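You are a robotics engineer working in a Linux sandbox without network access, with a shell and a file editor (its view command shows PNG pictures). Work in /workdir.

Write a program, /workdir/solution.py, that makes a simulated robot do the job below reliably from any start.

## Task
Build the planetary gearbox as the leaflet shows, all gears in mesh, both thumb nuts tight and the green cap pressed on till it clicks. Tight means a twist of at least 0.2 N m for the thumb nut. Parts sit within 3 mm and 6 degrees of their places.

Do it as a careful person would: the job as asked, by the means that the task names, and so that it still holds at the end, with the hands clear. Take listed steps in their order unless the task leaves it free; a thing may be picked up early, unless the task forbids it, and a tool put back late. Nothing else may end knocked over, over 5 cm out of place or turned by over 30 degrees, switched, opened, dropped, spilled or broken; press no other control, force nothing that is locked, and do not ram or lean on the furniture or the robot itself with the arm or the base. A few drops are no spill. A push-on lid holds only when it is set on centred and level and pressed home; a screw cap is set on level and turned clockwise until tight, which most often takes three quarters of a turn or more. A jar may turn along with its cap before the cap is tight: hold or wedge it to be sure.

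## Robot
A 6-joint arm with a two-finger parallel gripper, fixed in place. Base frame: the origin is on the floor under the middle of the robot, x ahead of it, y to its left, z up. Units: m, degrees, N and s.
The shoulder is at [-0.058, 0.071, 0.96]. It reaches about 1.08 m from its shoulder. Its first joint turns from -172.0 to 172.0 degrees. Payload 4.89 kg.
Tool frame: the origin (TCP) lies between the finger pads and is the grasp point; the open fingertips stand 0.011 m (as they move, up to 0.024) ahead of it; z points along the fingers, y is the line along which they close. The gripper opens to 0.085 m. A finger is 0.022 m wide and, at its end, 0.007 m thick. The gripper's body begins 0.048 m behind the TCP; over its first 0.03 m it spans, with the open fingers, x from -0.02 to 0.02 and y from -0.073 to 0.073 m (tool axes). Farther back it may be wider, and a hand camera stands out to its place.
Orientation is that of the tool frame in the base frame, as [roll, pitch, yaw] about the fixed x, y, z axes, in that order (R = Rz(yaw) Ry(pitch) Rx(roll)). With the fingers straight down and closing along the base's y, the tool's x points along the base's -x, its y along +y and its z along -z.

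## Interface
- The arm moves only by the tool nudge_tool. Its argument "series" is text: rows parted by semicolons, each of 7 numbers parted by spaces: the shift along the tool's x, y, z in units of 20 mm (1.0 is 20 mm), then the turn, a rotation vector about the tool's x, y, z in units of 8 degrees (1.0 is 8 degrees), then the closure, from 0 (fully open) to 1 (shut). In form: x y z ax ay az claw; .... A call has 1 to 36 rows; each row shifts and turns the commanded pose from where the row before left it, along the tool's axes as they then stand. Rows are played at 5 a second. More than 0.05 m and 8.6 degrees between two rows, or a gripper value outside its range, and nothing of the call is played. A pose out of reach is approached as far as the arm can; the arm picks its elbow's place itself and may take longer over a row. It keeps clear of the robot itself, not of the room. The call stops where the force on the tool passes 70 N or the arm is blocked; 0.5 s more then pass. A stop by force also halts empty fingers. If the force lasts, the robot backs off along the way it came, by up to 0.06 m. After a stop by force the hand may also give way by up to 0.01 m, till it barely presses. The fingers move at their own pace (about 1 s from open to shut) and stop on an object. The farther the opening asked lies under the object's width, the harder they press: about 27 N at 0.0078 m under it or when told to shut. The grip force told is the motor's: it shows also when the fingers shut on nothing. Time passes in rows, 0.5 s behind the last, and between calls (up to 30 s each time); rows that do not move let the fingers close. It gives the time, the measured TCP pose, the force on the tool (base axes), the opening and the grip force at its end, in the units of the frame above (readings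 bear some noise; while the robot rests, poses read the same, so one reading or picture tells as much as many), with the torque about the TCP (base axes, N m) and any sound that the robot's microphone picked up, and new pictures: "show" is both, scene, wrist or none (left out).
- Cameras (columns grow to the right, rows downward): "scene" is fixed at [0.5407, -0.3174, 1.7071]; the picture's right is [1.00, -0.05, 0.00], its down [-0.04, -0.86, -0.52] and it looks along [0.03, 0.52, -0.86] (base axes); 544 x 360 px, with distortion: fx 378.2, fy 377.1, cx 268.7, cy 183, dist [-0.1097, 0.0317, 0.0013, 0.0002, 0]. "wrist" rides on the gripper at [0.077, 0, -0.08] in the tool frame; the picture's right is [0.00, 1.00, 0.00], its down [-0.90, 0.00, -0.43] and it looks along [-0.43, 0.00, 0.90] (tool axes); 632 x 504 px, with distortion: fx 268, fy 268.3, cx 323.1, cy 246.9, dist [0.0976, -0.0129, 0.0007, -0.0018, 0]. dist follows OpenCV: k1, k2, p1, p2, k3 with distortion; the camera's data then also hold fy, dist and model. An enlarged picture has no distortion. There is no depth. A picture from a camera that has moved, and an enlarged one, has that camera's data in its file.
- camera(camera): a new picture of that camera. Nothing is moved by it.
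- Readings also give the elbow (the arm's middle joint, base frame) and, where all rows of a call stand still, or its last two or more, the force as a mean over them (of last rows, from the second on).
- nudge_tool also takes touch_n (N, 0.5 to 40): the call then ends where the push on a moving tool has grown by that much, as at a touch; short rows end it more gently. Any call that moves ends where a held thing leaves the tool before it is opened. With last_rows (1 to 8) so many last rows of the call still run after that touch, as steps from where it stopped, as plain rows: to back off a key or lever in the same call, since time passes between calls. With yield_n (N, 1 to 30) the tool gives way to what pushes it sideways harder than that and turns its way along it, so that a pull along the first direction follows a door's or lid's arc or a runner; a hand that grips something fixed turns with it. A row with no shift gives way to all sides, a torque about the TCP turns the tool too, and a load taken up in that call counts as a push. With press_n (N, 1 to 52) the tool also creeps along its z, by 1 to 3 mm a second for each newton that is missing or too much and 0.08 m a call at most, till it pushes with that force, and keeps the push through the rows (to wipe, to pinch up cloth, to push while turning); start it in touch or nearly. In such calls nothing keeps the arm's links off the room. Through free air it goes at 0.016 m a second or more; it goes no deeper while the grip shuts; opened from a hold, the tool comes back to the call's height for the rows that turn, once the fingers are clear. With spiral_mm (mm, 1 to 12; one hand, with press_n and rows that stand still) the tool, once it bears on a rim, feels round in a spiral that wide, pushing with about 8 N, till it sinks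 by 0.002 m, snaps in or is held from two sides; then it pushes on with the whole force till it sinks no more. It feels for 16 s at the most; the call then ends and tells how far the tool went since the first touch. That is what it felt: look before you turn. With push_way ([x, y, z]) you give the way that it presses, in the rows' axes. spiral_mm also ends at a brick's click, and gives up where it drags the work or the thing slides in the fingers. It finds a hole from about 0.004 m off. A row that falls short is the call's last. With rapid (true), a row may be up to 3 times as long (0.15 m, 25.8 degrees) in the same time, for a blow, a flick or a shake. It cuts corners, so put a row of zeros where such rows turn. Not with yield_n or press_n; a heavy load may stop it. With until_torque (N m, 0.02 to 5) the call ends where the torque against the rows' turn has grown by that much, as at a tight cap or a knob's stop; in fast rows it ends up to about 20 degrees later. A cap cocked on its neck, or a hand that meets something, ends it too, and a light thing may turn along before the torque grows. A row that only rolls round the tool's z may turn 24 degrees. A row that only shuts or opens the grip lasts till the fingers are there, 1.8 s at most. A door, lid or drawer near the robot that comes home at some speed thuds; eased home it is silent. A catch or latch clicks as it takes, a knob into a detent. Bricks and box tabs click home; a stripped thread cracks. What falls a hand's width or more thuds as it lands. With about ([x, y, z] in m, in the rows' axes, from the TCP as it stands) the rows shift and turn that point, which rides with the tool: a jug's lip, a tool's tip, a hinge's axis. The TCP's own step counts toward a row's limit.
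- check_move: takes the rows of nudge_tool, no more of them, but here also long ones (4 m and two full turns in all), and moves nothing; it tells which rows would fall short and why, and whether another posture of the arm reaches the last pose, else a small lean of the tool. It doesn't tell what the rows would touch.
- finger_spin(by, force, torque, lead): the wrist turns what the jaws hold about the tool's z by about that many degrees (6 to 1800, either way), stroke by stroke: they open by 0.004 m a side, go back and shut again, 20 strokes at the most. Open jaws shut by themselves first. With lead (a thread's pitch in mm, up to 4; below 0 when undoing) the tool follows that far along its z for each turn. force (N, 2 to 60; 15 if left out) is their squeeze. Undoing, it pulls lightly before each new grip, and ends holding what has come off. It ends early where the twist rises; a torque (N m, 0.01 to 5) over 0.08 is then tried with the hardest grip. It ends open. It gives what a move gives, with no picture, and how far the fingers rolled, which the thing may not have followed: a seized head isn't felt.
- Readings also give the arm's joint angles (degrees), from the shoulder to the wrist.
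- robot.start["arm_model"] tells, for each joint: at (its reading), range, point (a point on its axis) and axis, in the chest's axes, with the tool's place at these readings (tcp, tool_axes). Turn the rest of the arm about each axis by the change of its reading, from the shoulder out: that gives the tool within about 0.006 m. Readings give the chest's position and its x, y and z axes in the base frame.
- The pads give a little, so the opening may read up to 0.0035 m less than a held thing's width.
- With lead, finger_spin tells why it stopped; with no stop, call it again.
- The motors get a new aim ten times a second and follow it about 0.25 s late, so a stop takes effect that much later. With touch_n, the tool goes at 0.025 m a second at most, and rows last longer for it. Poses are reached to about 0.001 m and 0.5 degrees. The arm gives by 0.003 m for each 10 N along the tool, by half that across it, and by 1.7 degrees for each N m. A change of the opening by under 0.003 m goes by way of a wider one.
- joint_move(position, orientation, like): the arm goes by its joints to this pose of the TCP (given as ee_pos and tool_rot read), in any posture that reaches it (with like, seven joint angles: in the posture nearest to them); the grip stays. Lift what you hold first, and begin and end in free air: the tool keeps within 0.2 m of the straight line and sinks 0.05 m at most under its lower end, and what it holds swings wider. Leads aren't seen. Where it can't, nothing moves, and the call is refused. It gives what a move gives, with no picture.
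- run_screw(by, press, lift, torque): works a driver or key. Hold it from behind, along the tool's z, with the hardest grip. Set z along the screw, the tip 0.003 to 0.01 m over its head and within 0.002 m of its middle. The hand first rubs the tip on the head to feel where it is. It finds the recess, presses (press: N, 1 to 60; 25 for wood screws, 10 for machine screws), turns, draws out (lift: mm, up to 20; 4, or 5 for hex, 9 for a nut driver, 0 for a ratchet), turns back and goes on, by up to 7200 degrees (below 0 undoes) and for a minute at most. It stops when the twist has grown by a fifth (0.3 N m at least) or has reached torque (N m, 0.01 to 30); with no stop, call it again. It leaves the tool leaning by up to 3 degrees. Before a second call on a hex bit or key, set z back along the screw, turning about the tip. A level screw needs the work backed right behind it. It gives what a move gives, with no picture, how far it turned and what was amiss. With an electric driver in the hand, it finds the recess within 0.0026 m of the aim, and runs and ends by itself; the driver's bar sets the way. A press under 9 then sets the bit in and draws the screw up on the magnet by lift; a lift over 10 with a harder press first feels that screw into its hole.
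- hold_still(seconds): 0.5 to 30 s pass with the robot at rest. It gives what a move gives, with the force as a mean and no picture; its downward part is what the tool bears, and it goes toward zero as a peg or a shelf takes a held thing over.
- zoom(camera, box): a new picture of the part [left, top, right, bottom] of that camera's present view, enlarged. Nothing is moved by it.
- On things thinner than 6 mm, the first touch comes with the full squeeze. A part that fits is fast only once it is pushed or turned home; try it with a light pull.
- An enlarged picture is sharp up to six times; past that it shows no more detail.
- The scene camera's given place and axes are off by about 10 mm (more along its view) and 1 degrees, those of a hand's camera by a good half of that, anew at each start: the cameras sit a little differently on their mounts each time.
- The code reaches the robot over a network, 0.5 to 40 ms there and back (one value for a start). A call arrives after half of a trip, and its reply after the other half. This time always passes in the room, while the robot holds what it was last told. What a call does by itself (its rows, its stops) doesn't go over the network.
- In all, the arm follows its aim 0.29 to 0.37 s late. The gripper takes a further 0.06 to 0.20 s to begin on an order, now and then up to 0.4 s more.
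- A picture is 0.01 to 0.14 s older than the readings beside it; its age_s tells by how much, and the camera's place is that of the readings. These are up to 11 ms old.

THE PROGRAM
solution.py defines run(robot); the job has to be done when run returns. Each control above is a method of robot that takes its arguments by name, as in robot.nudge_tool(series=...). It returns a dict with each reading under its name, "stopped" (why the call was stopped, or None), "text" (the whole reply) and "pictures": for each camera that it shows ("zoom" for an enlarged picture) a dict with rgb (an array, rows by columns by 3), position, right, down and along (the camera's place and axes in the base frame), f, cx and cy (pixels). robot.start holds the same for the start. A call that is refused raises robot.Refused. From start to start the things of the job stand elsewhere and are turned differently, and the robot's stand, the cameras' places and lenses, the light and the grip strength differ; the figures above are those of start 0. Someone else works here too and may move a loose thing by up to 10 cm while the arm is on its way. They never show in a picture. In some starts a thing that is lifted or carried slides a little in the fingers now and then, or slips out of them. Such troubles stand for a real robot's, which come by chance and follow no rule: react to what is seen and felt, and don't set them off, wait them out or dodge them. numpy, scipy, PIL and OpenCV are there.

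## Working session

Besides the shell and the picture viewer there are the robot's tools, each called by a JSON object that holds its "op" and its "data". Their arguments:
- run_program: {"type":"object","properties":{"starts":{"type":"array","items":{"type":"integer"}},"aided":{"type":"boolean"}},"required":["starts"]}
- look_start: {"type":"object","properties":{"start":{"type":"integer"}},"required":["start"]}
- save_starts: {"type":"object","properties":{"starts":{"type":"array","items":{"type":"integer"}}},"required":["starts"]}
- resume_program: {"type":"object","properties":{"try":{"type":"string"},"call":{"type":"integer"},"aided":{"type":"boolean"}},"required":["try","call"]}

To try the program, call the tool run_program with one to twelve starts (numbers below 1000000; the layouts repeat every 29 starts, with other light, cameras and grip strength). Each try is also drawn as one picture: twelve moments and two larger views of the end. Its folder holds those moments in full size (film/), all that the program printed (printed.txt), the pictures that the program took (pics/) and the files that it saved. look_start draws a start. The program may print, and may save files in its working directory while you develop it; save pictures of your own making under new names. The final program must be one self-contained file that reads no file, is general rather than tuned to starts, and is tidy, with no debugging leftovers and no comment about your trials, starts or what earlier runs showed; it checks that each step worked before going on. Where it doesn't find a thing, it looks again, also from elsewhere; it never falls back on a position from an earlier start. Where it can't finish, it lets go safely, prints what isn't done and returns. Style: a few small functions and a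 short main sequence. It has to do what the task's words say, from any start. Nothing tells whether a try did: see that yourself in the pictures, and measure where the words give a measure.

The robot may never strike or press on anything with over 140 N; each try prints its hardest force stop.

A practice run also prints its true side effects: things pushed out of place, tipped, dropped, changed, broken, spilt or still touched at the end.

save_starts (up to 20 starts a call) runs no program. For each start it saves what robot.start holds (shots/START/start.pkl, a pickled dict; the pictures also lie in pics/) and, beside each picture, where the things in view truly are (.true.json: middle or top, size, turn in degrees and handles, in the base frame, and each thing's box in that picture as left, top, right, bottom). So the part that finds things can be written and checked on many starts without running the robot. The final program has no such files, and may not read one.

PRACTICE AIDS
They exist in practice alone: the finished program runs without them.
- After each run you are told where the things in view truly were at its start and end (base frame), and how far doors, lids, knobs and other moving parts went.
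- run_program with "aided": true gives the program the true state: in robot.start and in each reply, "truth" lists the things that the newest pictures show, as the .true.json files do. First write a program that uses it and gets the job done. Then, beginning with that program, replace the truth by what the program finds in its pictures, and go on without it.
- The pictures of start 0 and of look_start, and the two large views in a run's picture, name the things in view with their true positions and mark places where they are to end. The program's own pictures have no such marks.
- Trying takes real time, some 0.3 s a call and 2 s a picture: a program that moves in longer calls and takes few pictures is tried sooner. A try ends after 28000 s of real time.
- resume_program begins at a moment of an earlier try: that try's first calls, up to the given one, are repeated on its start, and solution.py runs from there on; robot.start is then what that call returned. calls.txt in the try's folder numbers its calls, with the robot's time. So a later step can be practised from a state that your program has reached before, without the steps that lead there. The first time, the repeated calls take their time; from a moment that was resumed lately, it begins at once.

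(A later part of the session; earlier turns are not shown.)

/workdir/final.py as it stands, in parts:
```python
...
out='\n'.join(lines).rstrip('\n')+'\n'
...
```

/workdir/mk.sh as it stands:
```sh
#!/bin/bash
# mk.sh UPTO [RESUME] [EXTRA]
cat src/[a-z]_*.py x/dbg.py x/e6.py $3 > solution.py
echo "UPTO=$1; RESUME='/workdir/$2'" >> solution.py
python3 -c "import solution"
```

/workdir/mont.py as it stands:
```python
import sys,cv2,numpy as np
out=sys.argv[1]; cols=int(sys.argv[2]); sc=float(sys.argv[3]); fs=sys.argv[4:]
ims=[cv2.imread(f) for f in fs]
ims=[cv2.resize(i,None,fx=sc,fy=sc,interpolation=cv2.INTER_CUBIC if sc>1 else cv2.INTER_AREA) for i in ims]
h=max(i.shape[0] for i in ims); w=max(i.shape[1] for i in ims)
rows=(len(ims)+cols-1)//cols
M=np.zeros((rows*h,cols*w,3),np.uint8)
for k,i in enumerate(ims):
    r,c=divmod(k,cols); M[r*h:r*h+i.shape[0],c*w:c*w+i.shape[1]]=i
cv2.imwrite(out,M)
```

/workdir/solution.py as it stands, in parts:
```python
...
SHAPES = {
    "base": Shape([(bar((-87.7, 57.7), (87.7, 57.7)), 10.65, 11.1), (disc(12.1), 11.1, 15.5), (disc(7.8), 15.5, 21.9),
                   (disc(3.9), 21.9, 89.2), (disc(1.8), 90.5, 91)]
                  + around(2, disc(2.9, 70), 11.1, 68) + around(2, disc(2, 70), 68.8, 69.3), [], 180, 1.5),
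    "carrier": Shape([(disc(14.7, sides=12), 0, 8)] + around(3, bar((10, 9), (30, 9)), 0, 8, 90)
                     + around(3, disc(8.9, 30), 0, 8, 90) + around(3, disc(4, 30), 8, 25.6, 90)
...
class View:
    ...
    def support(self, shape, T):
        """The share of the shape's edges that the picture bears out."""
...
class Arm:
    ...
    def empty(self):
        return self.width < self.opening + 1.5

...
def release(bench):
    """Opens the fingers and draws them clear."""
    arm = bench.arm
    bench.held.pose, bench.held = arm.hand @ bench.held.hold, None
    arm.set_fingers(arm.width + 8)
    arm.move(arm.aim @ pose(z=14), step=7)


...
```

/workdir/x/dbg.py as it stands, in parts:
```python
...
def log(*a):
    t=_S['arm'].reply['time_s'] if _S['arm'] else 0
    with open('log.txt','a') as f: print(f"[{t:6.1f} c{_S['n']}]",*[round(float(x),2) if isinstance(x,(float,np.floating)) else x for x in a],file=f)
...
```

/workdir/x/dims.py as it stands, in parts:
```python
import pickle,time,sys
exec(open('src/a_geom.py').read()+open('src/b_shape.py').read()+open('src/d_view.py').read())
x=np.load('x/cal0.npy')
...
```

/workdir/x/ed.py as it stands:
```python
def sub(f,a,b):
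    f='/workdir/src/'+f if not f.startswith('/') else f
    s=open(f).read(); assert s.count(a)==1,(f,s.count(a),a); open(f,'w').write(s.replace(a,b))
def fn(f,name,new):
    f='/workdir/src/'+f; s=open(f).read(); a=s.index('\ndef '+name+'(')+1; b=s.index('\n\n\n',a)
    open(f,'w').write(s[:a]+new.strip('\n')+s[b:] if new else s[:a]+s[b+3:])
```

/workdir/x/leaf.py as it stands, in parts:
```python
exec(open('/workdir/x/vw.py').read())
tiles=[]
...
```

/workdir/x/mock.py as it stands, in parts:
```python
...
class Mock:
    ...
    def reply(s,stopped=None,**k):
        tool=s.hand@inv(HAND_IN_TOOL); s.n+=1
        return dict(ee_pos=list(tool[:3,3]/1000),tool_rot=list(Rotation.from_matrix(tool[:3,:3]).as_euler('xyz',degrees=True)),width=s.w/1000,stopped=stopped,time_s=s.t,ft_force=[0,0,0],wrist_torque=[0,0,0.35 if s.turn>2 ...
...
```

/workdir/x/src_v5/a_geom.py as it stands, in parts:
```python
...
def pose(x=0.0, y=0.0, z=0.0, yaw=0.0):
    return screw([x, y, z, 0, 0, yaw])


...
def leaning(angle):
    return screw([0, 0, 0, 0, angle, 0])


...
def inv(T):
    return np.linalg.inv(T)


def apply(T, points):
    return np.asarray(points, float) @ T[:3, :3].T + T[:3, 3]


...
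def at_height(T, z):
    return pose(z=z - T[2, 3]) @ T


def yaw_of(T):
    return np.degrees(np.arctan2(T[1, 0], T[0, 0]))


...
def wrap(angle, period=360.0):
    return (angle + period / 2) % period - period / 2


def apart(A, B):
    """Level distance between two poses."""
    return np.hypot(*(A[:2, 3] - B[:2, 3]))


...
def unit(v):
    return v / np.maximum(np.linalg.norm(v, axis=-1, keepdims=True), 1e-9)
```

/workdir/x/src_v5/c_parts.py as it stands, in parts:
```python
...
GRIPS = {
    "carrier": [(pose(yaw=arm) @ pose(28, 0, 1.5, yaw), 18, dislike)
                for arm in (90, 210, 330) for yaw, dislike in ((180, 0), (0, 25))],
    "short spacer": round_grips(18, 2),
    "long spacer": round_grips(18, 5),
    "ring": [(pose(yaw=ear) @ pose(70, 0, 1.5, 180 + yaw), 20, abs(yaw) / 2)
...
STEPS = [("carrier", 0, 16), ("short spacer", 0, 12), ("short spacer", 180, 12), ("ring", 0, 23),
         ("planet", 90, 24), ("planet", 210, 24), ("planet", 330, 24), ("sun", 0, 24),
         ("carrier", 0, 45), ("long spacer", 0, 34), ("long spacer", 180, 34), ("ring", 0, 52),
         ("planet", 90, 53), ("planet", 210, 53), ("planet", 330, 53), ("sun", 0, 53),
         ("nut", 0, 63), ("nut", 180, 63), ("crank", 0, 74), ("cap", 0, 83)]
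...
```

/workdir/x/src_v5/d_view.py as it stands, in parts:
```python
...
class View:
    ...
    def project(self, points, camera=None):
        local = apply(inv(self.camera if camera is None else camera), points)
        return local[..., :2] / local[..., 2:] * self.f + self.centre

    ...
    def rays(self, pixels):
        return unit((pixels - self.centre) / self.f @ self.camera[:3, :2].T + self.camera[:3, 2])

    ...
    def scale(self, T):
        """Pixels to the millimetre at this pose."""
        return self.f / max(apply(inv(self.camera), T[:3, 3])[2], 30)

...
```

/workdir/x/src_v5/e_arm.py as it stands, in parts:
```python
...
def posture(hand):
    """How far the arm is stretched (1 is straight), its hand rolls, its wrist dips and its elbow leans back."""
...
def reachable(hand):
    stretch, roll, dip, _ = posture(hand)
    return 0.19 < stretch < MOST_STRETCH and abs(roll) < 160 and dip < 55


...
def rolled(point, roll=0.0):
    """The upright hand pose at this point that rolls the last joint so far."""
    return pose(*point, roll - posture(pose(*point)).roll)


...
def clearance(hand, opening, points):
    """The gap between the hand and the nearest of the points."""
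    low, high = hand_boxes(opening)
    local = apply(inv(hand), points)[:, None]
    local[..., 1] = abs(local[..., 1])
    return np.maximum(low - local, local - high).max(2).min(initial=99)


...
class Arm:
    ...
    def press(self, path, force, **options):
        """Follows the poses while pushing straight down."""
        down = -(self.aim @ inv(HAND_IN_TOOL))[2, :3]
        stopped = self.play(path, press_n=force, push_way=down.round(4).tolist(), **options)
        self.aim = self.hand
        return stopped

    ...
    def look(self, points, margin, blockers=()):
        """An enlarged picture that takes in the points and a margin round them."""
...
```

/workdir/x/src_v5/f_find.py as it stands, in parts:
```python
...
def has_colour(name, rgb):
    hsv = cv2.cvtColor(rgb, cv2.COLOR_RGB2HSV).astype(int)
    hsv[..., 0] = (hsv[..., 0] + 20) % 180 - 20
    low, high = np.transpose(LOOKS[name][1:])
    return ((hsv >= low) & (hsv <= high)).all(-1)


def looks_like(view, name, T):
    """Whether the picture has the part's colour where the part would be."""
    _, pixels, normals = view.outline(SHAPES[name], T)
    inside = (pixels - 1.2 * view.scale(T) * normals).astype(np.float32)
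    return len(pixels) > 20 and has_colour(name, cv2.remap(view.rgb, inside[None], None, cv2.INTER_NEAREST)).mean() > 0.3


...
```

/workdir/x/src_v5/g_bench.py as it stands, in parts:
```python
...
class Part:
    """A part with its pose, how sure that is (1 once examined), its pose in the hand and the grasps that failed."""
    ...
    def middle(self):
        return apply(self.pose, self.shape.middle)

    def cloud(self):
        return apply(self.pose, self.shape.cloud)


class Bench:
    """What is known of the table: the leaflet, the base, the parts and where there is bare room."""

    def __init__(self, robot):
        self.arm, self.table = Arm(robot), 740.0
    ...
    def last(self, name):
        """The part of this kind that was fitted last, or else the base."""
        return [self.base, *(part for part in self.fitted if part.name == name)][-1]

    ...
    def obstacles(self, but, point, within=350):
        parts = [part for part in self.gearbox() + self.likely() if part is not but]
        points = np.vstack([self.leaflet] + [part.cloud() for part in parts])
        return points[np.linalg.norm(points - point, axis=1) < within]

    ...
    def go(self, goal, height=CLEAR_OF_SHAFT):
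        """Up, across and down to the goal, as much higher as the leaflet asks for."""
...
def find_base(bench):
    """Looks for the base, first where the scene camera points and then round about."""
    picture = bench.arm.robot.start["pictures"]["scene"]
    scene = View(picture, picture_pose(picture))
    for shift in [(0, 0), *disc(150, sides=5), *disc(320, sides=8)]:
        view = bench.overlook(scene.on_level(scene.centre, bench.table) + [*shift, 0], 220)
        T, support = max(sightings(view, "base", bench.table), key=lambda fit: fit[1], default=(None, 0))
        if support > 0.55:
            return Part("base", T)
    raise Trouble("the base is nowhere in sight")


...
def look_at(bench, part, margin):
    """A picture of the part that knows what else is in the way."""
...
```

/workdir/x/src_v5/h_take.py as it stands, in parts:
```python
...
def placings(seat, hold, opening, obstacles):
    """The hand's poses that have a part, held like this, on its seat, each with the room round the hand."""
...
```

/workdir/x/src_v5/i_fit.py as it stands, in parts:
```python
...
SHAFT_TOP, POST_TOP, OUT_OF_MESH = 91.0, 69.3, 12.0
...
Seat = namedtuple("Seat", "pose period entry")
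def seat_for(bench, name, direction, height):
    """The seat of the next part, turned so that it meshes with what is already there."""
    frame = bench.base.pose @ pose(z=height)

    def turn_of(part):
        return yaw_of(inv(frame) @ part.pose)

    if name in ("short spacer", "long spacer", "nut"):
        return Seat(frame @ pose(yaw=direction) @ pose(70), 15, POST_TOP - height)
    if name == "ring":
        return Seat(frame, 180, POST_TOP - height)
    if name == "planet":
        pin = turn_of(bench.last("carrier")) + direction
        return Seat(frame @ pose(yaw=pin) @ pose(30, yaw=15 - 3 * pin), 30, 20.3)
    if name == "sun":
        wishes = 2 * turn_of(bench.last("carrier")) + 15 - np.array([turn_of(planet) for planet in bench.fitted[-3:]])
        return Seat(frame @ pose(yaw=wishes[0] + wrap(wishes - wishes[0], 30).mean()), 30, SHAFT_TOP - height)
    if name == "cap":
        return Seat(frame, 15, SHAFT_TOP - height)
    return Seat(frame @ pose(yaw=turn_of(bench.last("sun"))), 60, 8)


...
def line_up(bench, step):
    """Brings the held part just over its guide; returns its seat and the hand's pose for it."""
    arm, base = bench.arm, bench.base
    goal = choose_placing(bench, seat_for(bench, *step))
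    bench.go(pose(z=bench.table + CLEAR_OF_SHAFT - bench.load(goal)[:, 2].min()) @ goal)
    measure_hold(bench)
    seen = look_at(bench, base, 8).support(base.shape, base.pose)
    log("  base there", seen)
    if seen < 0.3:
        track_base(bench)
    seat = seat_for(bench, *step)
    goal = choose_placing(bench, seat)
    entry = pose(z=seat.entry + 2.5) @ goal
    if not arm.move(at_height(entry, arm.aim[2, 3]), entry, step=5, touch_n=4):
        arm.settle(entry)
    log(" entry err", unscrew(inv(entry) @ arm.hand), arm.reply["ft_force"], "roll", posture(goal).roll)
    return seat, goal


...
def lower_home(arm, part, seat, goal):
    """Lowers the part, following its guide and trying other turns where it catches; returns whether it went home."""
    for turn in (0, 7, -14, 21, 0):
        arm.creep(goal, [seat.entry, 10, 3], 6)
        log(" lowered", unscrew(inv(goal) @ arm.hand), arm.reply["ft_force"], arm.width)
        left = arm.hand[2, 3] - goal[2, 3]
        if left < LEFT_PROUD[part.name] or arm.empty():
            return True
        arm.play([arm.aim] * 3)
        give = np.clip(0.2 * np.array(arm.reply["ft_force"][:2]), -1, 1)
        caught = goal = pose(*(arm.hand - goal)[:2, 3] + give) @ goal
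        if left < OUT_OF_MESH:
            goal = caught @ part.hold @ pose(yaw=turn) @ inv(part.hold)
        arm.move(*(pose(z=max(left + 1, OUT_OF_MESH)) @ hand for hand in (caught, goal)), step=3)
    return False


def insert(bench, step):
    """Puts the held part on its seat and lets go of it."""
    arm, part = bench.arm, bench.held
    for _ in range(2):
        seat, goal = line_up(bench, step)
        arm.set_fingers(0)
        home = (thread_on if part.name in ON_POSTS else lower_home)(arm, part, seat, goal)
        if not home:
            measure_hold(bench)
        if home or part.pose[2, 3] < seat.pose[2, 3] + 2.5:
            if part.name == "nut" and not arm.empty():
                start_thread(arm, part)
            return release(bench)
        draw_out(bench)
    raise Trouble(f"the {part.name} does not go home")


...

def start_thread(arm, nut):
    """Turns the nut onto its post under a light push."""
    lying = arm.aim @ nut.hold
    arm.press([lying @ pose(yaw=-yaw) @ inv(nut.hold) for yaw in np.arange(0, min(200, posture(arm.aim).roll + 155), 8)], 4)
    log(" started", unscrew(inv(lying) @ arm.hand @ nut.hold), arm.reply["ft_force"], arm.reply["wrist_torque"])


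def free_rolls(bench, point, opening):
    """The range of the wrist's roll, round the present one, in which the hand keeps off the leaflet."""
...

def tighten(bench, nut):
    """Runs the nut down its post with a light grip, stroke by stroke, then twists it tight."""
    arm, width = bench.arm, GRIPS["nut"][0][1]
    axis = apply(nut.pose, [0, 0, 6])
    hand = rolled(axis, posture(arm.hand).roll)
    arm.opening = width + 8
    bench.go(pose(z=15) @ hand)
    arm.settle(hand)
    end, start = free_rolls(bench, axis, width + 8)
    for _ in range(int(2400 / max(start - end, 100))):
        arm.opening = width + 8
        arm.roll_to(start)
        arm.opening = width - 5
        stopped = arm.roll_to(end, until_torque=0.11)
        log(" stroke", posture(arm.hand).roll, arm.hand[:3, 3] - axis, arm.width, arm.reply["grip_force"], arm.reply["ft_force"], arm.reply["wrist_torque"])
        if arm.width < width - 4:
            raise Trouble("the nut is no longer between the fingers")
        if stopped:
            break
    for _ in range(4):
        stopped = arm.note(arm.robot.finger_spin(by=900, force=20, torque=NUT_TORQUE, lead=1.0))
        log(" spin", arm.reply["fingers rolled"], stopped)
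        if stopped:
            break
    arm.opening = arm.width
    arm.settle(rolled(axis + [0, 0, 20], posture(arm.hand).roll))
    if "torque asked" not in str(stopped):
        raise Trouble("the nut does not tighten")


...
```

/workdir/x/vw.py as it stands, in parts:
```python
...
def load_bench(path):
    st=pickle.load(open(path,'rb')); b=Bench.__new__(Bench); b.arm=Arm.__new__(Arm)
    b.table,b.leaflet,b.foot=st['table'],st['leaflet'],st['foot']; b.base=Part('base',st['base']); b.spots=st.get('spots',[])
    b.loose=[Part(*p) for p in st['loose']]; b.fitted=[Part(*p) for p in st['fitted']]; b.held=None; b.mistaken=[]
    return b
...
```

View /workdir/v/m.png

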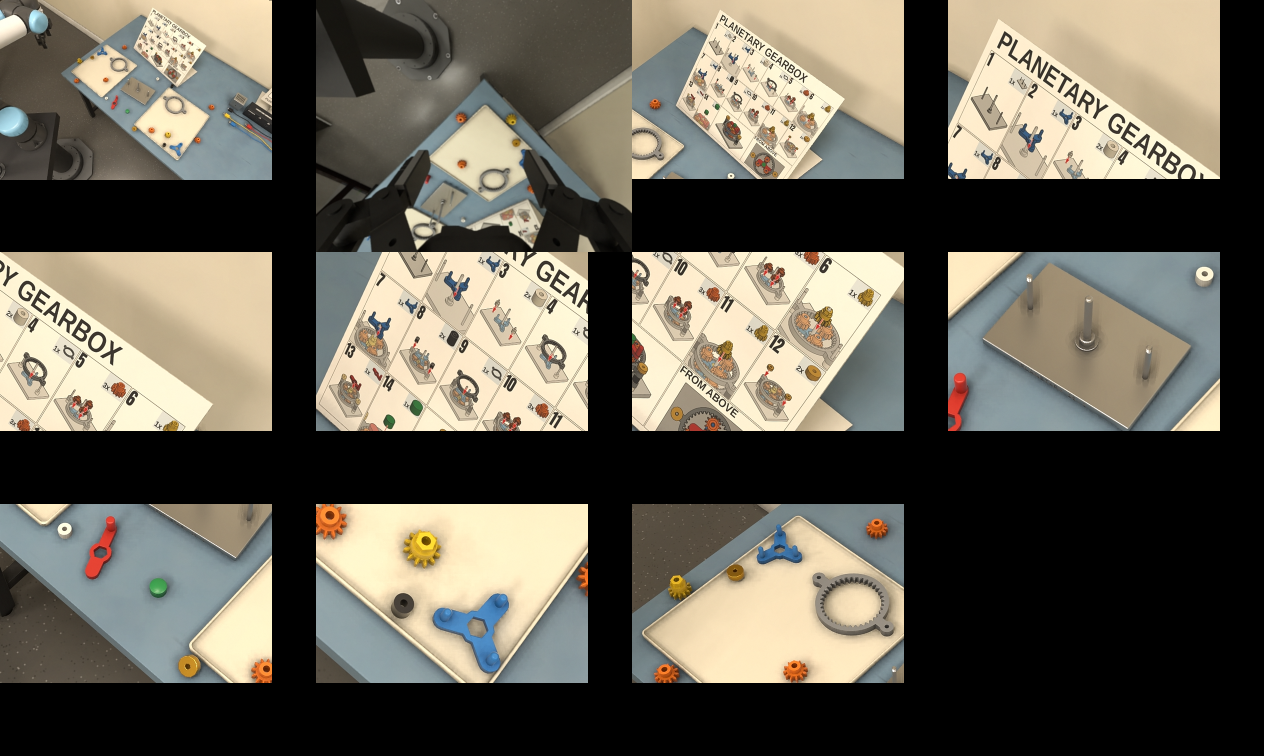

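```bash
cd /workdir && cat > x/x11.py <<'EOF'
def experiment(bench):
    a=bench.arm; F=bench.foot
    up=F[:3,2]; back=F[:3,1]
    for k,(al,u) in enumerate([(110,45),(0,45),(-140,45),(-140,130),(-90,210),(140,210),(90,130)]):
        p=apply(F,[al,0,u]); level=unit(back*[1,1,0])
        hand=rolled(p-level*190+[0,0,20],0); hand=at_height(hand,max(hand[2,3],bench.table+130))
        hand=pose(*hand[:3,3],np.degrees(np.arctan2(-level[1],-level[0])))@leaning(35)
        log(k,posture(hand),clearance(hand,85,bench.leaflet))
        if clearance(hand,85,bench.leaflet)<20: continue
        bench.go(hand)
        c=apply(F,[[al-70,0,u+50],[al+70,0,u+50],[al+70,0,u-50],[al-70,0,u-50]])
        v=a.look(c,1)
        cv2.imwrite(f'leaf{k}.png',cv2.warpPerspective(v.rgb,cv2.getPerspectiveTransform(np.float32(v.project(c)),np.float32([[0,0],[700,0],[700,500],[0,500]])),(700,500),flags=cv2.INTER_CUBIC)[:,:,::-1])
EOF
./mk.sh 0 'runs/041_start7/state0.pkl' x/x11.py; grep "=== step 0" runs/041_start7/log.txt
```

```text
[ 114.4 c47] === step 0 ('carrier', 0, 16) real 194.48 cpu 47.16
```

{"op": "resume_program", "data": {"try": "041_start7", "call": 47}}

```text
start 7: the program ran to its end; ended at 136 s after 17 calls; force stops 0; side effects: none; picture: runs/042_start7/film.png
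truly, at the start (base frame, m): gearbox base middle [0.655, 0.365, 0.785], turned -137.0 degrees; planet carrier middle [0.447, 0.695, 0.758], turned -45.0 degrees; short spacer middle [0.559, 0.416, 0.745], turned 110.0 degrees; short spacer middle [0.487, 0.281, 0.745], turned -69.0 degrees; ring gear middle [0.549, 0.597, 0.749], turned -45.0 degrees; planet gear middle [0.521, 0.373, 0.75], turned -153.0 degrees; planet gear middle [0.5, 0.48, 0.754], turned -57.0 degrees; planet gear middle [0.343, 0.404, 0.75], turned 53.0 degrees; sun gear middle [0.292, 0.561, 0.758], turned 142.0 degrees; planet carrier middle [1.082, 0.098, 0.754], turned -133.0 degrees; long spacer middle [0.79, 0.101, 0.753], turned -58.0 degrees; long spacer middle [0.642, 0.201, 0.753], turned -149.0 degrees; ring gear middle [0.843, 0.276, 0.749], turned -48.0 degrees; planet gear middle [0.915, -0.057, 0.75], turned -172.0 degrees; planet gear middle [0.683, 0.122, 0.754], turned -148.0 degrees; planet gear middle [0.833, 0.124, 0.754], turned 144.0 degrees
truly, at the end (base frame, m): gearbox base middle [0.655, 0.365, 0.785], turned -137.0 degrees; planet carrier middle [0.447, 0.695, 0.758], turned -45.0 degrees; short spacer middle [0.559, 0.416, 0.745], turned 110.0 degrees; short spacer middle [0.487, 0.281, 0.745], turned -69.0 degrees; ring gear middle [0.549, 0.597, 0.749], turned -45.0 degrees; planet gear middle [0.521, 0.373, 0.75], turned -153.0 degrees; planet gear middle [0.5, 0.48, 0.754], turned -57.0 degrees; planet gear middle [0.343, 0.404, 0.75], turned 53.0 degrees; sun gear middle [0.292, 0.561, 0.758], turned 142.0 degrees; planet carrier middle [1.082, 0.098, 0.754], turned -133.0 degrees; long spacer middle [0.79, 0.101, 0.753], turned -58.0 degrees; long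 spacer middle [0.642, 0.201, 0.753], turned -149.0 degrees; ring gear middle [0.843, 0.276, 0.749], turned -48.0 degrees; planet gear middle [0.915, -0.057, 0.75], turned -172.0 degrees; planet gear middle [0.683, 0.122, 0.754], turned -148.0 degrees; planet gear middle [0.833, 0.124, 0.754], turned 144.0 degrees
done
```

```bash
cd /workdir && cat runs/042_start7/log.txt | cut -c1-200; python3 mont.py v/m.png 3 0.9 runs/042_start7/leaf*.png
```

```text
[ 115.3 c48] === step 0 ('carrier', 0, 16) real 67.49 cpu 0.62
[ 115.3 c48] 0 Posture(stretch=np.float64(0.6176132686993916), roll=np.float64(29.361505783650617), dip=np.float64(-77.81190304798136), recline=np.float64(-32.16230118347978)) 99.0
[ 118.5 c50] 1 Posture(stretch=np.float64(0.5808360175371832), roll=np.float64(20.7726520756391), dip=np.float64(-74.17246661228307), recline=np.float64(-29.699116744496962)) 99.0
[ 120.9 c52] 2 Posture(stretch=np.float64(0.5700724017197313), roll=np.float64(8.94587490898192), dip=np.float64(-71.14165368025536), recline=np.float64(-29.241607988529033)) 99.0
[ 123.2 c54] 3 Posture(stretch=np.float64(0.6238767289840309), roll=np.float64(8.289669855470008), dip=np.float64(-73.24637508700926), recline=np.float64(-33.1816321071627)) 99.0
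[ 125.1 c56] 4 Posture(stretch=np.float64(0.6896531313472325), roll=np.float64(11.466780790442106), dip=np.float64(-142.84003687970687), recline=np.float64(-31.300829001123194)) 99.0
[ 127.2 c58] 5 Posture(stretch=np.float64(0.7440692532952141), roll=np.float64(27.62229210283792), dip=np.float64(-148.2326231809197), recline=np.float64(-36.003927411703714)) 99.0
[ 130.1 c60] 6 Posture(stretch=np.float64(0.6603917906803216), roll=np.float64(25.917732548650438), dip=np.float64(-78.41597650083816), recline=np.float64(-35.55423717157785)) 99.0
[ 135.6 c64] times {'nudge_tool': [10, 11, 21], 'zoom': [7, 7, 0]} cpu 0.94
```

View /workdir/v/m.png

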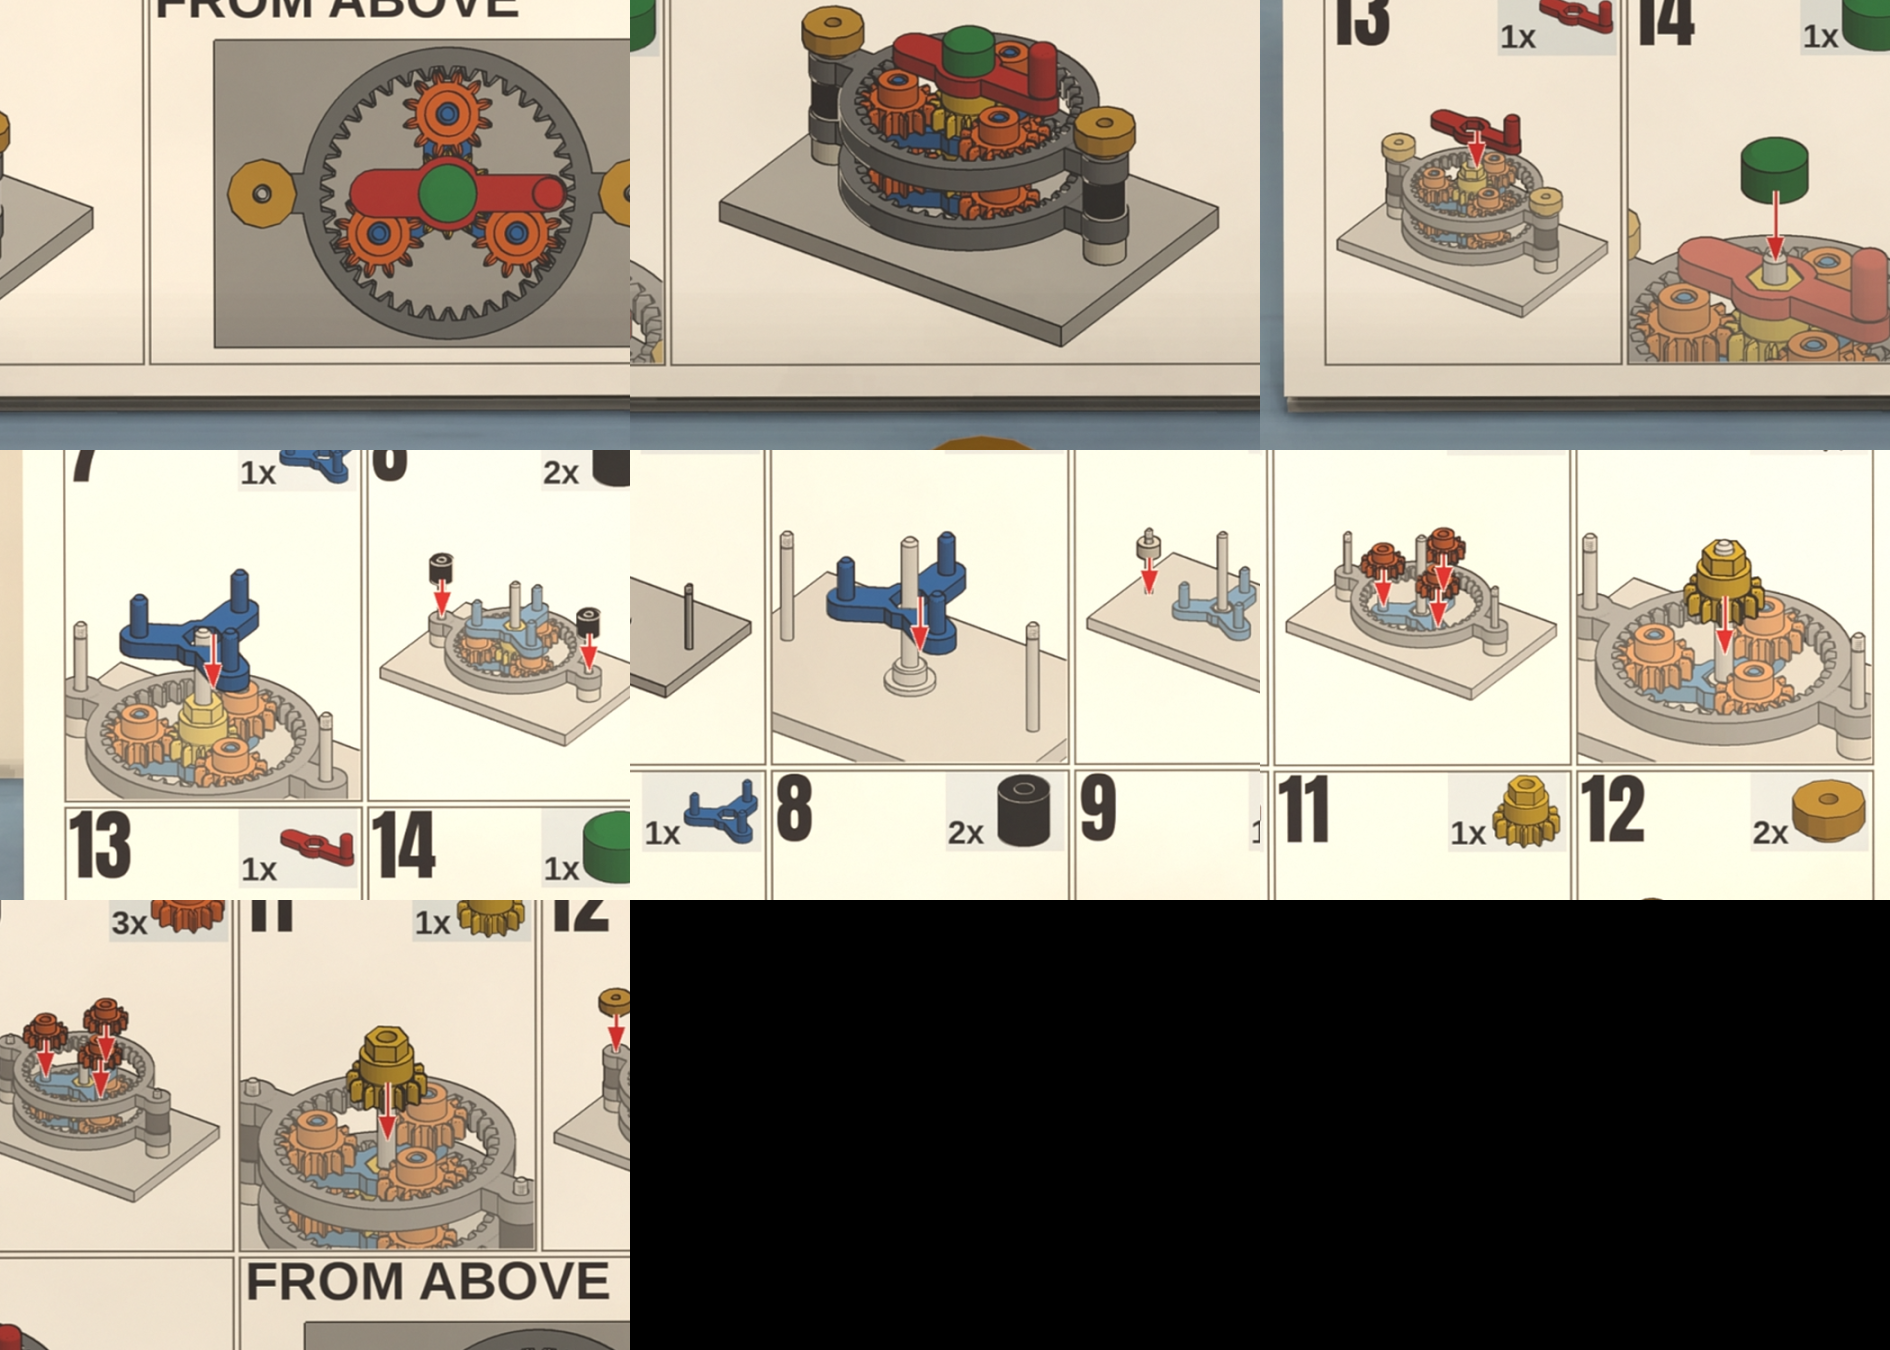

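```bash
cd /workdir && cat > x/turn.py <<'EOF'
exec(open('/workdir/x/vw.py').read())
import re,os
seen=set()
for f in sorted(glob.glob('/workdir/runs/0*/state20.pkl'),reverse=True):
    run=f.split('/')[-2]; s=int(run.split('start')[1])%29
    if s in seen or run[:3] in('041','031'): continue
    seen.add(s)
    try: b=load_bench(f)
    except Exception as e: continue
    B=b.base.pose; out=[]
    for T in (B,B@pose(yaw=180)):
        h=T@pose(-23,0,75.5); h2=h@pose(yaw=180)
        out.append(f"[rel {wrap(yaw_of(T)-yaw_of(b.foot)):5.0f} roll {posture(h).roll:5.0f} cl {clearance(h,26,b.leaflet):3.0f} r{int(reachable(h))}]")
    print(run,*out,[(p.name[:3],round(wrap(yaw_of(inv(B)@p.pose),30),1)) for p in b.fitted if p.name in('carrier','sun','crank')].__repr__().replace('np.float64','').replace('(','').replace(')','').replace("'",''))
EOF
python3 x/turn.py
```

```text
030_start44 [rel   178 roll   -55 cl  99 r1] [rel    -2 roll   122 cl  99 r1] [car, 0.3, sun, 1.4, car, 1.6, sun, 6.0, cra, 6.1]
030_start43 [rel   171 roll  -110 cl  95 r1] [rel    -9 roll    66 cl  92 r1] [car, -0.4, sun, -1.7, car, -2.9, sun, -10.6, cra, -10.8]
030_start27 [rel   167 roll   -61 cl  99 r1] [rel   -13 roll   114 cl  99 r1] [car, -0.6, sun, -2.7, car, -3.3, sun, -13.7, cra, -13.5]
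030_start26 [rel   112 roll  -114 cl  99 r1] [rel   -68 roll    61 cl  99 r1] [car, -0.6, sun, -1.6, car, 0.1, sun, -1.0, cra, -1.0]
030_start25 [rel   179 roll   -69 cl  99 r1] [rel    -1 roll   108 cl  99 r1] [car, 0.8, sun, 1.6, car, 1.2, sun, 4.7, cra, 4.7]
030_start24 [rel   176 roll   -48 cl  99 r1] [rel    -4 roll   129 cl  99 r1] [car, 0.2, sun, 2.0, car, 2.6, sun, 10.8, cra, 11.0]
030_start23 [rel    78 roll  -172 cl  99 r0] [rel  -102 roll     7 cl  99 r1] [car, 1.6, sun, 4.8, car, 5.8, sun, -6.9, cra, -6.9]
030_start22 [rel   177 roll   -49 cl  99 r1] [rel    -3 roll   128 cl  99 r1] [car, 1.1, sun, 4.2, car, 3.5, sun, -14.7, cra, -14.9]
030_start21 [rel  -180 roll   -54 cl  99 r1] [rel     0 roll   123 cl  99 r1] [car, -0.4, sun, -1.0, car, 0.2, sun, 0.7, cra, 0.6]
030_start20 [rel  -178 roll   -49 cl  99 r1] [rel     2 roll   128 cl  99 r1] [car, 2.1, sun, 6.4, car, 8.0, sun, -0.1, cra, -0.2]
027_start7 [rel    88 roll  -157 cl  99 r1] [rel   -92 roll    22 cl  99 r1] [car, 0.3, sun, 0.0, car, 1.0, sun, 2.9, cra, 3.1]
027_start4 [rel  -161 roll   -31 cl  99 r1] [rel    19 roll   146 cl  99 r1] [car, 1.9, sun, 4.2, car, 5.1, sun, -10.6, cra, -10.6]
027_start2 [rel  -179 roll   -61 cl  99 r1] [rel     1 roll   115 cl  99 r1] [car, 1.6, sun, 4.9, car, 4.9, sun, -10.2, cra, -10.1]
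027_start19 [rel   175 roll   -48 cl  99 r1] [rel    -5 roll   129 cl  99 r1] [car, -1.4, sun, -6.0, car, -4.9, sun, 8.4, cra, 8.7]
027_start18 [rel   180 roll   -48 cl  99 r1] [rel    -0 roll   129 cl  99 r1] [car, 0.6, sun, 1.7, car, 2.0, sun, 7.4, cra, 7.2]
027_start17 [rel    65 roll  -168 cl  88 r0] [rel  -115 roll    11 cl  82 r1] [car, 0.9, sun, 2.8, car, 1.6, sun, 7.7, cra, 7.7]
027_start16 [rel    92 roll  -155 cl  99 r1] [rel   -88 roll    23 cl  98 r1] [car, 1.6, sun, 5.7, car, 6.4, sun, -4.9, cra, -4.5]
027_start10 [rel  -180 roll   -50 cl  99 r1] [rel     0 roll   126 cl  99 r1] [car, 2.4, sun, 9.3, car, 11.7, sun, 14.8, cra, 14.6]
027_start1 [rel   172 roll  -113 cl  95 r1] [rel    -8 roll    63 cl  90 r1] [car, -1.4, sun, -2.5, car, -2.5, sun, -10.3, cra, -10.4]
027_start0 [rel  -165 roll   -51 cl  99 r1] [rel    15 roll   126 cl  99 r1] [car, 2.9, sun, 10.7, car, 13.3, sun, -7.1, cra, -7.2]
021_start9 [rel   178 roll   -54 cl  99 r1] [rel    -2 roll   123 cl  99 r1] [car, 0.6, sun, 0.5, car, 0.6, sun, 3.8, cra, 3.7]
021_start8 [rel   175 roll   -63 cl  99 r1] [rel    -5 roll   114 cl  99 r1] [car, -1.1, sun, -2.2, car, -2.0, sun, -8.5, cra, -8.8]
021_start6 [rel  -179 roll   -61 cl  99 r1] [rel     1 roll   115 cl  99 r1] [car, 0.8, sun, 3.8, car, 5.8, sun, -8.8, cra, -9.4]
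021_start5 [rel   175 roll   -63 cl  99 r1] [rel    -5 roll   113 cl  99 r1] [car, 2.0, sun, 6.7, car, 4.4, sun, -10.3, cra, -10.4]
021_start13 [rel   177 roll   -52 cl  99 r1] [rel    -3 roll   125 cl  99 r1] [car, 0.3, sun, 0.1, car, 3.0, sun, 9.4, cra, 8.6]
021_start12 [rel   168 roll   -73 cl  99 r1] [rel   -12 roll   103 cl  99 r1] [car, 1.0, sun, 2.0, car, 3.0, sun, 12.2, cra, 12.5]
021_start11 [rel   174 roll   -62 cl  64 r1] [rel    -6 roll   114 cl  64 r1] [car, -0.6, sun, -2.7, car, -0.3, sun, -2.7, cra, -2.7]
018_start3 [rel  -172 roll   -56 cl  99 r1] [rel     8 roll   120 cl  99 r1] [car, 0.7, sun, 2.3, car, 3.0, sun, 13.2, cra, 13.3]
```

```bash
cd /workdir && cat x/ed.py && cat > x/p1.py <<'EOF'
exec(open('/workdir/x/ed.py').read())
sub('src/i_fit.py','''        wishes = 2 * turn_of(bench.last("carrier")) + 15 - np.array([turn_of(planet) for planet in bench.fitted[-3:]])
        return Seat(frame @ pose(yaw=wishes[0] + wrap(wishes - wishes[0], 30).mean()), 30, SHAFT_TOP - height)
''','''        carrier = turn_of(bench.last("carrier"))
        play = np.mean([wrap(15 - 2 * carrier - turn_of(planet), 30) for planet in bench.fitted[-3:]])
        return Seat(frame @ pose(yaw=4 * carrier + play), 60, SHAFT_TOP - height)
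''')
sub('src/i_fit.py','''    return Seat(frame @ pose(yaw=turn_of(bench.last("sun"))), 60, 8)
''','''    return Seat(frame @ pose(yaw=wrap(turn_of(bench.last("sun")), 60)), SHAPES[name].period, 8)
''')
sub('src/i_fit.py','''    """The seat of the next part, turned so that it meshes with what is already there."""''',
'''    """The seat of the next part: turned as nearly like the leaflet as meshes with what is already there."""''')
sub('src/i_fit.py','''                start_thread(arm, part)
            return release(bench)
''','''                start_thread(arm, part)
            if part.name == "sun" and not arm.empty():
                turn_stage(bench, part, seat)
            return release(bench)
''')
sub('src/i_fit.py','''def tighten(bench, nut):''','''def turn_stage(bench, sun, seat):
    """Turns the meshed sun, and with it its whole stage, till they stand as in the leaflet."""
    arm = bench.arm
    lying, roll = arm.aim @ sun.hold, posture(arm.aim).roll
    off = yaw_of(inv(bench.base.pose) @ seat.pose) + wrap(yaw_of(inv(seat.pose) @ lying), seat.period)
    turn = np.clip(roll - off, *free_rolls(bench, arm.aim[:3, 3], arm.width + 8)) - roll
    arm.play([lying @ pose(yaw=yaw) @ inv(sun.hold) for yaw in np.linspace(0, turn, int(abs(turn) / 3) + 2)],
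             until_torque=0.11)
    log(" TURNED", off, turn, wrap(yaw_of(inv(bench.base.pose) @ arm.hand @ sun.hold), 60), arm.reply["ft_force"], arm.reply["wrist_torque"])


def tighten(bench, nut):''')
sub('src/i_fit.py','''    seen = look_at(bench, base, 8).support(base.shape, base.pose)
    log("  base there", seen)
    if seen < 0.3:
''','''    if look_at(bench, base, 8).support(base.shape, base.pose) < 0.3:
''')
sub('src/g_bench.py','''        if support > 0.55:
            return Part("base", T)
''','''        if support > 0.55:  # its ends are alike; the crank is to point to the one that is to the right and near
            return Part("base", min(T, T @ pose(yaw=180), key=lambda way: abs(posture(way).roll - 60)))
''')
EOF
python3 x/p1.py && python3 final.py && for n in $(python3 - <<'EOF'
for i,l in enumerate(open('/workdir/solution.py')):
    if len(l)>121: print(i+1)
EOF
); do sed -n ${n}p solution.py; done
```

```text
def sub(f,a,b):
    f='/workdir/src/'+f if not f.startswith('/') else f
    s=open(f).read(); assert s.count(a)==1,(f,s.count(a),a); open(f,'w').write(s.replace(a,b))
def fn(f,name,new):
    f='/workdir/src/'+f; s=open(f).read(); a=s.index('\ndef '+name+'(')+1; b=s.index('\n\n\n',a)
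    open(f,'w').write(s[:a]+new.strip('\n')+s[b:] if new else s[:a]+s[b+3:])Traceback (most recent call last):
  File "/workdir/x/p1.py", line 2, in <module>
    sub('src/i_fit.py','''        wishes = 2 * turn_of(bench.last("carrier")) + 15 - np.array([turn_of(planet) for planet in bench.fitted[-3:]])
    ~~~^^^^^^^^^^^^^^^^^^^^^^^^^^^^^^^^^^^^^^^^^^^^^^^^^^^^^^^^^^^^^^^^^^^^^^^^^^^^^^^^^^^^^^^^^^^^^^^^^^^^^^^^^^^^^^^^^^^^^^^^^^^^^^^^^^^^^^^^^
            return Seat(frame @ pose(yaw=wishes[0] + wrap(wishes - wishes[0], 30).mean()), 30, SHAFT_TOP - height)
            ^^^^^^^^^^^^^^^^^^^^^^^^^^^^^^^^^^^^^^^^^^^^^^^^^^^^^^^^^^^^^^^^^^^^^^^^^^^^^^^^^^^^^^^^^^^^^^^^^^^^^^
    ...<2 lines>...
            return Seat(frame @ pose(yaw=4 * carrier + play), 60, SHAFT_TOP - height)
            ^^^^^^^^^^^^^^^^^^^^^^^^^^^^^^^^^^^^^^^^^^^^^^^^^^^^^^^^^^^^^^^^^^^^^^^^^
    ''')
    ^^^^
  File "<string>", line 3, in sub
FileNotFoundError: [Errno 2] No such file or directory: '/workdir/src/src/i_fit.py'
```

```bash
cd /workdir && sed -i "s#'src/#'#" x/p1.py && python3 x/p1.py && python3 final.py && awk 'length>120' solution.py
```

```text
1506 lines; long: [(580, 122), (651, 121), (676, 125), (1082, 126), (1340, 124)]
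        return self.play([self.aim @ pose(yaw=yaw) for yaw in np.linspace(0, angle, int(abs(angle) / 23) + 2)], **options)
    return len(pixels) > 20 and has_colour(name, cv2.remap(view.rgb, inside[None], None, cv2.INTER_NEAREST)).mean() > 0.3
        T = pose(*middle[:2] + grain * np.array([column - span, row - span]), table) @ poses[scores[:, row, column].argmax()]
    return pose(*rays[:, 0] * np.clip(np.linalg.lstsq(rays, seen - part.middle(), rcond=None)[0][0], -0.02, 0.02)) @ part.pose
    arm.press([lying @ pose(yaw=-yaw) @ inv(nut.hold) for yaw in np.arange(0, min(200, posture(arm.aim).roll + 155), 8)], 4)
```

```bash
cd /workdir && cat > x/p2.py <<'EOF'
exec(open('/workdir/x/ed.py').read())
sub('i_fit.py','carrier = turn_of(bench.last("carrier"))\n        play','carrier = wrap(turn_of(bench.last("carrier")), 120)\n        play')
sub('e_arm.py','''        return self.play([self.aim @ pose(yaw=yaw) for yaw in np.linspace(0, angle, int(abs(angle) / 23) + 2)], **options)
''','''        return self.play([self.aim @ pose(yaw=yaw) for yaw in sweep(angle, 23)], **options)
''')
sub('a_geom.py','''def apart(A, B):''','''def sweep(angle, step):
    """Angles from 0 to this one, less than a step apart."""
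    return np.linspace(0, angle, int(abs(angle) / step) + 2)


def apart(A, B):''')
sub('f_find.py','''    inside = (pixels - 1.2 * view.scale(T) * normals).astype(np.float32)
    return len(pixels) > 20 and has_colour(name, cv2.remap(view.rgb, inside[None], None, cv2.INTER_NEAREST)).mean() > 0.3
''','''    inside = np.float32([pixels - 1.2 * view.scale(T) * normals])
    return len(pixels) > 20 and has_colour(name, cv2.remap(view.rgb, inside, None, cv2.INTER_NEAREST)).mean() > 0.3
''')
sub('f_find.py','''        T = pose(*middle[:2] + grain * np.array([column - span, row - span]), table) @ poses[scores[:, row, column].argmax()]
''','''        place = middle[:2] + grain * np.array([column - span, row - span])
        T = pose(*place, table) @ poses[scores[:, row, column].argmax()]
''')
sub('h_take.py','''    return pose(*rays[:, 0] * np.clip(np.linalg.lstsq(rays, seen - part.middle(), rcond=None)[0][0], -0.02, 0.02)) @ part.pose
''','''    share = np.linalg.lstsq(rays, seen - part.middle(), rcond=None)[0][0]
    return pose(*rays[:, 0] * np.clip(share, -0.02, 0.02)) @ part.pose
''')
sub('g_bench.py','''        return apply(self.pose, self.shape.cloud)

''','''        return apply(self.pose, self.shape.cloud)

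    def spun(self, hand, yaw):
        """Where the hand that holds this part gets to when it turns the part about the part's axis."""
        return hand @ self.hold @ pose(yaw=yaw) @ inv(self.hold)

''')
sub('i_fit.py','goal = caught @ part.hold @ pose(yaw=turn) @ inv(part.hold)','goal = part.spun(caught, turn)')
fn('i_fit.py','start_thread','''
def start_thread(arm, nut):
    """Turns the nut onto its post under a light push."""
    arm.press([nut.spun(arm.aim, -yaw) for yaw in np.arange(0, min(200, posture(arm.aim).roll + 155), 8)], 4)
    log(" started", (arm.hand @ nut.hold)[2, 3], arm.reply["ft_force"], arm.reply["wrist_torque"])
''')
fn('i_fit.py','turn_stage','''
def turn_stage(bench, sun, seat):
    """Turns the meshed sun, and with it its whole stage, till they stand as in the leaflet."""
    arm, roll = bench.arm, posture(bench.arm.aim).roll
    off = yaw_of(inv(bench.base.pose) @ seat.pose) + wrap(yaw_of(inv(seat.pose) @ arm.aim @ sun.hold), seat.period)
    turn = np.clip(roll - off, *free_rolls(bench, arm.aim[:3, 3], arm.width + 8)) - roll
    arm.play([sun.spun(arm.aim, yaw) for yaw in sweep(turn, 3)], until_torque=0.11)
    log(" TURNED", off, turn, wrap(yaw_of(inv(bench.base.pose) @ arm.hand @ sun.hold), 60), arm.reply["ft_force"], arm.reply["wrist_torque"])
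''')
EOF
python3 x/p2.py && python3 final.py
cat > x/feas.py <<'EOF'
exec(open('/workdir/x/vw.py').read())
seen=set()
for f in sorted(glob.glob('/workdir/runs/0*/state20.pkl'),reverse=True):
    run=f.split('/')[-2]; s=int(run.split('start')[1])%29
    if s in seen: continue
    seen.add(s)
    try: b=load_bench(f)
    except Exception as e: continue
    T=b.base.pose; b.base.pose=min(T, T @ pose(yaw=180), key=lambda way: abs(posture(way).roll - 60))
    b.fitted=[]; b.loose=[]; out=[]
    for st in STEPS:
        seat=seat_for(b,*st); n=st[0]
        if n in('carrier','sun','crank'):
            for g,w,_ in GRIPS[n][:1 if n=='sun' else 2]:
                pl=list(placings(seat,inv(g),w+8,b.obstacles(None,seat.pose[:3,3])))
                out.append(n[:2]+':'+','.join(f"{posture(h).roll:.0f}/{r:.0f}" for h,r in pl) if n!='sun' else f"su{len(pl)}")
        b.fitted.append(Part(n,seat.pose))
    print(s,*out)
EOF
python3 x/feas.py
```

```text
1514 lines; long: []
7 ca:-65/4,51/4 ca:115/4,-129/4,-8/4 su5 ca:-65/5,51/5 ca:115/5,-129/5,-8/5 su5 cr:22/4 cr:-158/4
3 ca:30/4,150/4,-86/4 ca:-150/4,-30/4,94/4 su6 ca:30/5,150/5,-86/5 ca:-150/5,-30/5,94/5 su6 cr:119/4 cr:-61/4
28 ca:-56/4,59/4 ca:124/4,-121/4,2/4 su5 ca:-56/5,59/5 ca:124/5,-121/5,2/5 su5 cr:30/4 cr:-150/4
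25 ca:19/4,138/4,-98/4 ca:-42/4,82/4 su5 ca:19/5,138/5,-98/5 ca:-42/5,82/5 su5 cr:108/4 cr:-72/4
14 ca:-12/4,105/4,-131/4 ca:-75/4,49/4 su5 ca:-12/5,105/5,-131/5 ca:-75/5,49/5 su5 cr:76/4 cr:-104/4
10 ca:36/4,156/4,-80/4 ca:-144/4,-24/4,100/4 su6 ca:36/5,156/5,-80/5 ca:-144/5,-24/5,100/5 su6 cr:126/4 cr:-54/4
15 ca:32/4,152/4,-84/4 ca:-148/4,-28/4,96/4 su6 ca:32/5,152/5,-84/5 ca:-148/5,-28/5,96/5 su6 cr:122/4 cr:-58/4
27 ca:25/4,145/4,-91/4 ca:-155/4,-35/4,89/4 su6 ca:25/5,145/5,-91/5 ca:-155/5,-35/5,89/5 su6 cr:114/4 cr:-66/4
26 ca:-25/4,90/4,-145/4 ca:155/4,-90/4,35/4 su6 ca:-25/5,90/5,-145/5 ca:155/5,-90/5,35/5 su6 cr:61/4 cr:-119/4
24 ca:39/4,159/4,-77/4 ca:-141/4,-21/4,103/4 su5 ca:39/5,159/5,-77/5 ca:-141/5,-21/5,103/5 su5 cr:129/4 cr:-51/4
23 ca:-80/4,36/4,156/4 ca:100/4,-144/4,-24/4 su6 ca:-80/5,36/5,156/5 ca:100/5,-144/5,-24/5 su6 cr:7/4 cr:
22 ca:38/4,158/4,-78/4 ca:-142/4,-22/4,102/4 su6 ca:38/5,158/5,-78/5 ca:-142/5,-22/5,102/5 su6 cr:128/4 cr:-52/4
21 ca:33/4,153/4,-83/4 ca:-147/4,-27/4,97/4 su6 ca:33/5,153/5,-83/5 ca:-147/5,-27/5,97/5 su6 cr:123/4 cr:-57/4
20 ca:38/4,159/4,-78/4 ca:-142/4,-21/4,102/4 su6 ca:38/5,159/5,-78/5 ca:-142/5,-21/5,102/5 su6 cr:128/4 cr:-52/4
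4 ca:54/4,-59/4 ca:-126/4,-3/4,121/4 su5 ca:54/5,-59/5 ca:-126/5,-3/5,121/5 su5 cr:146/4 cr:-34/4
2 ca:25/4,145/4,-90/4 ca:-155/4,-35/4,90/4 su6 ca:25/5,145/5,-90/5 ca:-155/5,-35/5,90/5 su6 cr:115/4 cr:-65/4
19 ca:39/4,160/4,-77/4 ca:-141/4,-20/4,103/4 su5 ca:39/5,160/5,-77/5 ca:-141/5,-20/5,103/5 su5 cr:129/4 cr:-51/4
18 ca:39/4,160/4,-76/4 ca:-141/4,-20/4,104/4 su5 ca:39/5,160/5,-76/5 ca:-141/5,-20/5,104/5 su5 cr:129/4 cr:-51/4
17 ca:-75/4,40/4 ca:105/4,-140/4,-19/4 su5 ca:-75/5,40/5 ca:105/5,-140/5,-19/5 su5 cr:11/4 cr:
16 ca:-64/4,52/4 ca:116/4,-128/4,-6/4 su5 ca:-64/5,52/5 ca:116/5,-128/5,-6/5 su5 cr:23/4 cr:-157/4
1 ca:-24/4,93/4,-144/4 ca:156/4,-87/4,36/4 su6 ca:-24/5,93/5,-144/5 ca:156/5,-87/5,36/5 su6 cr:63/4 cr:-117/4
0 ca:36/4,157/4,-80/4 ca:-144/4,-23/4,100/4 su6 ca:36/5,157/5,-80/5 ca:-144/5,-23/5,100/5 su6 cr:126/4 cr:-54/4
9 ca:33/4,154/4,-83/4 ca:-147/4,-26/4,97/4 su6 ca:33/5,154/5,-83/5 ca:-147/5,-26/5,97/5 su6 cr:123/4 cr:-57/4
8 ca:25/4,144/4,-92/4 ca:-155/4,-36/4,88/4 su6 ca:25/5,144/5,-92/5 ca:-155/5,-36/5,88/5 su6 cr:114/4 cr:-66/4
6 ca:26/4,145/4,-91/4 ca:-154/4,-35/4,89/4 su6 ca:26/5,145/5,-91/5 ca:-154/5,-35/5,89/5 su6 cr:115/4 cr:-65/4
5 ca:24/4,143/4,-93/4 ca:-156/4,-37/4,87/4 su6 ca:24/5,143/5,-93/5 ca:-156/5,-37/5,87/5 su6 cr:113/4 cr:-67/4
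13 ca:35/4,155/4,-81/4 ca:-145/4,-25/4,99/4 su6 ca:35/5,155/5,-81/5 ca:-145/5,-25/5,99/5 su6 cr:125/4 cr:-55/4
12 ca:14/4,133/4,-102/4 ca:-47/4,78/4 su5 ca:14/5,133/5,-102/5 ca:-47/5,78/5 su5 cr:103/4 cr:-77/4
11 ca:25/4,144/4,-92/4 ca:-155/4,-36/4,88/4 su6 ca:25/5,144/5,-92/5 ca:-155/5,-36/5,88/5 su6 cr:114/4 cr:-66/4
```

```bash
cd /workdir && ./mk.sh 20 none
```

```text
(no output)
```

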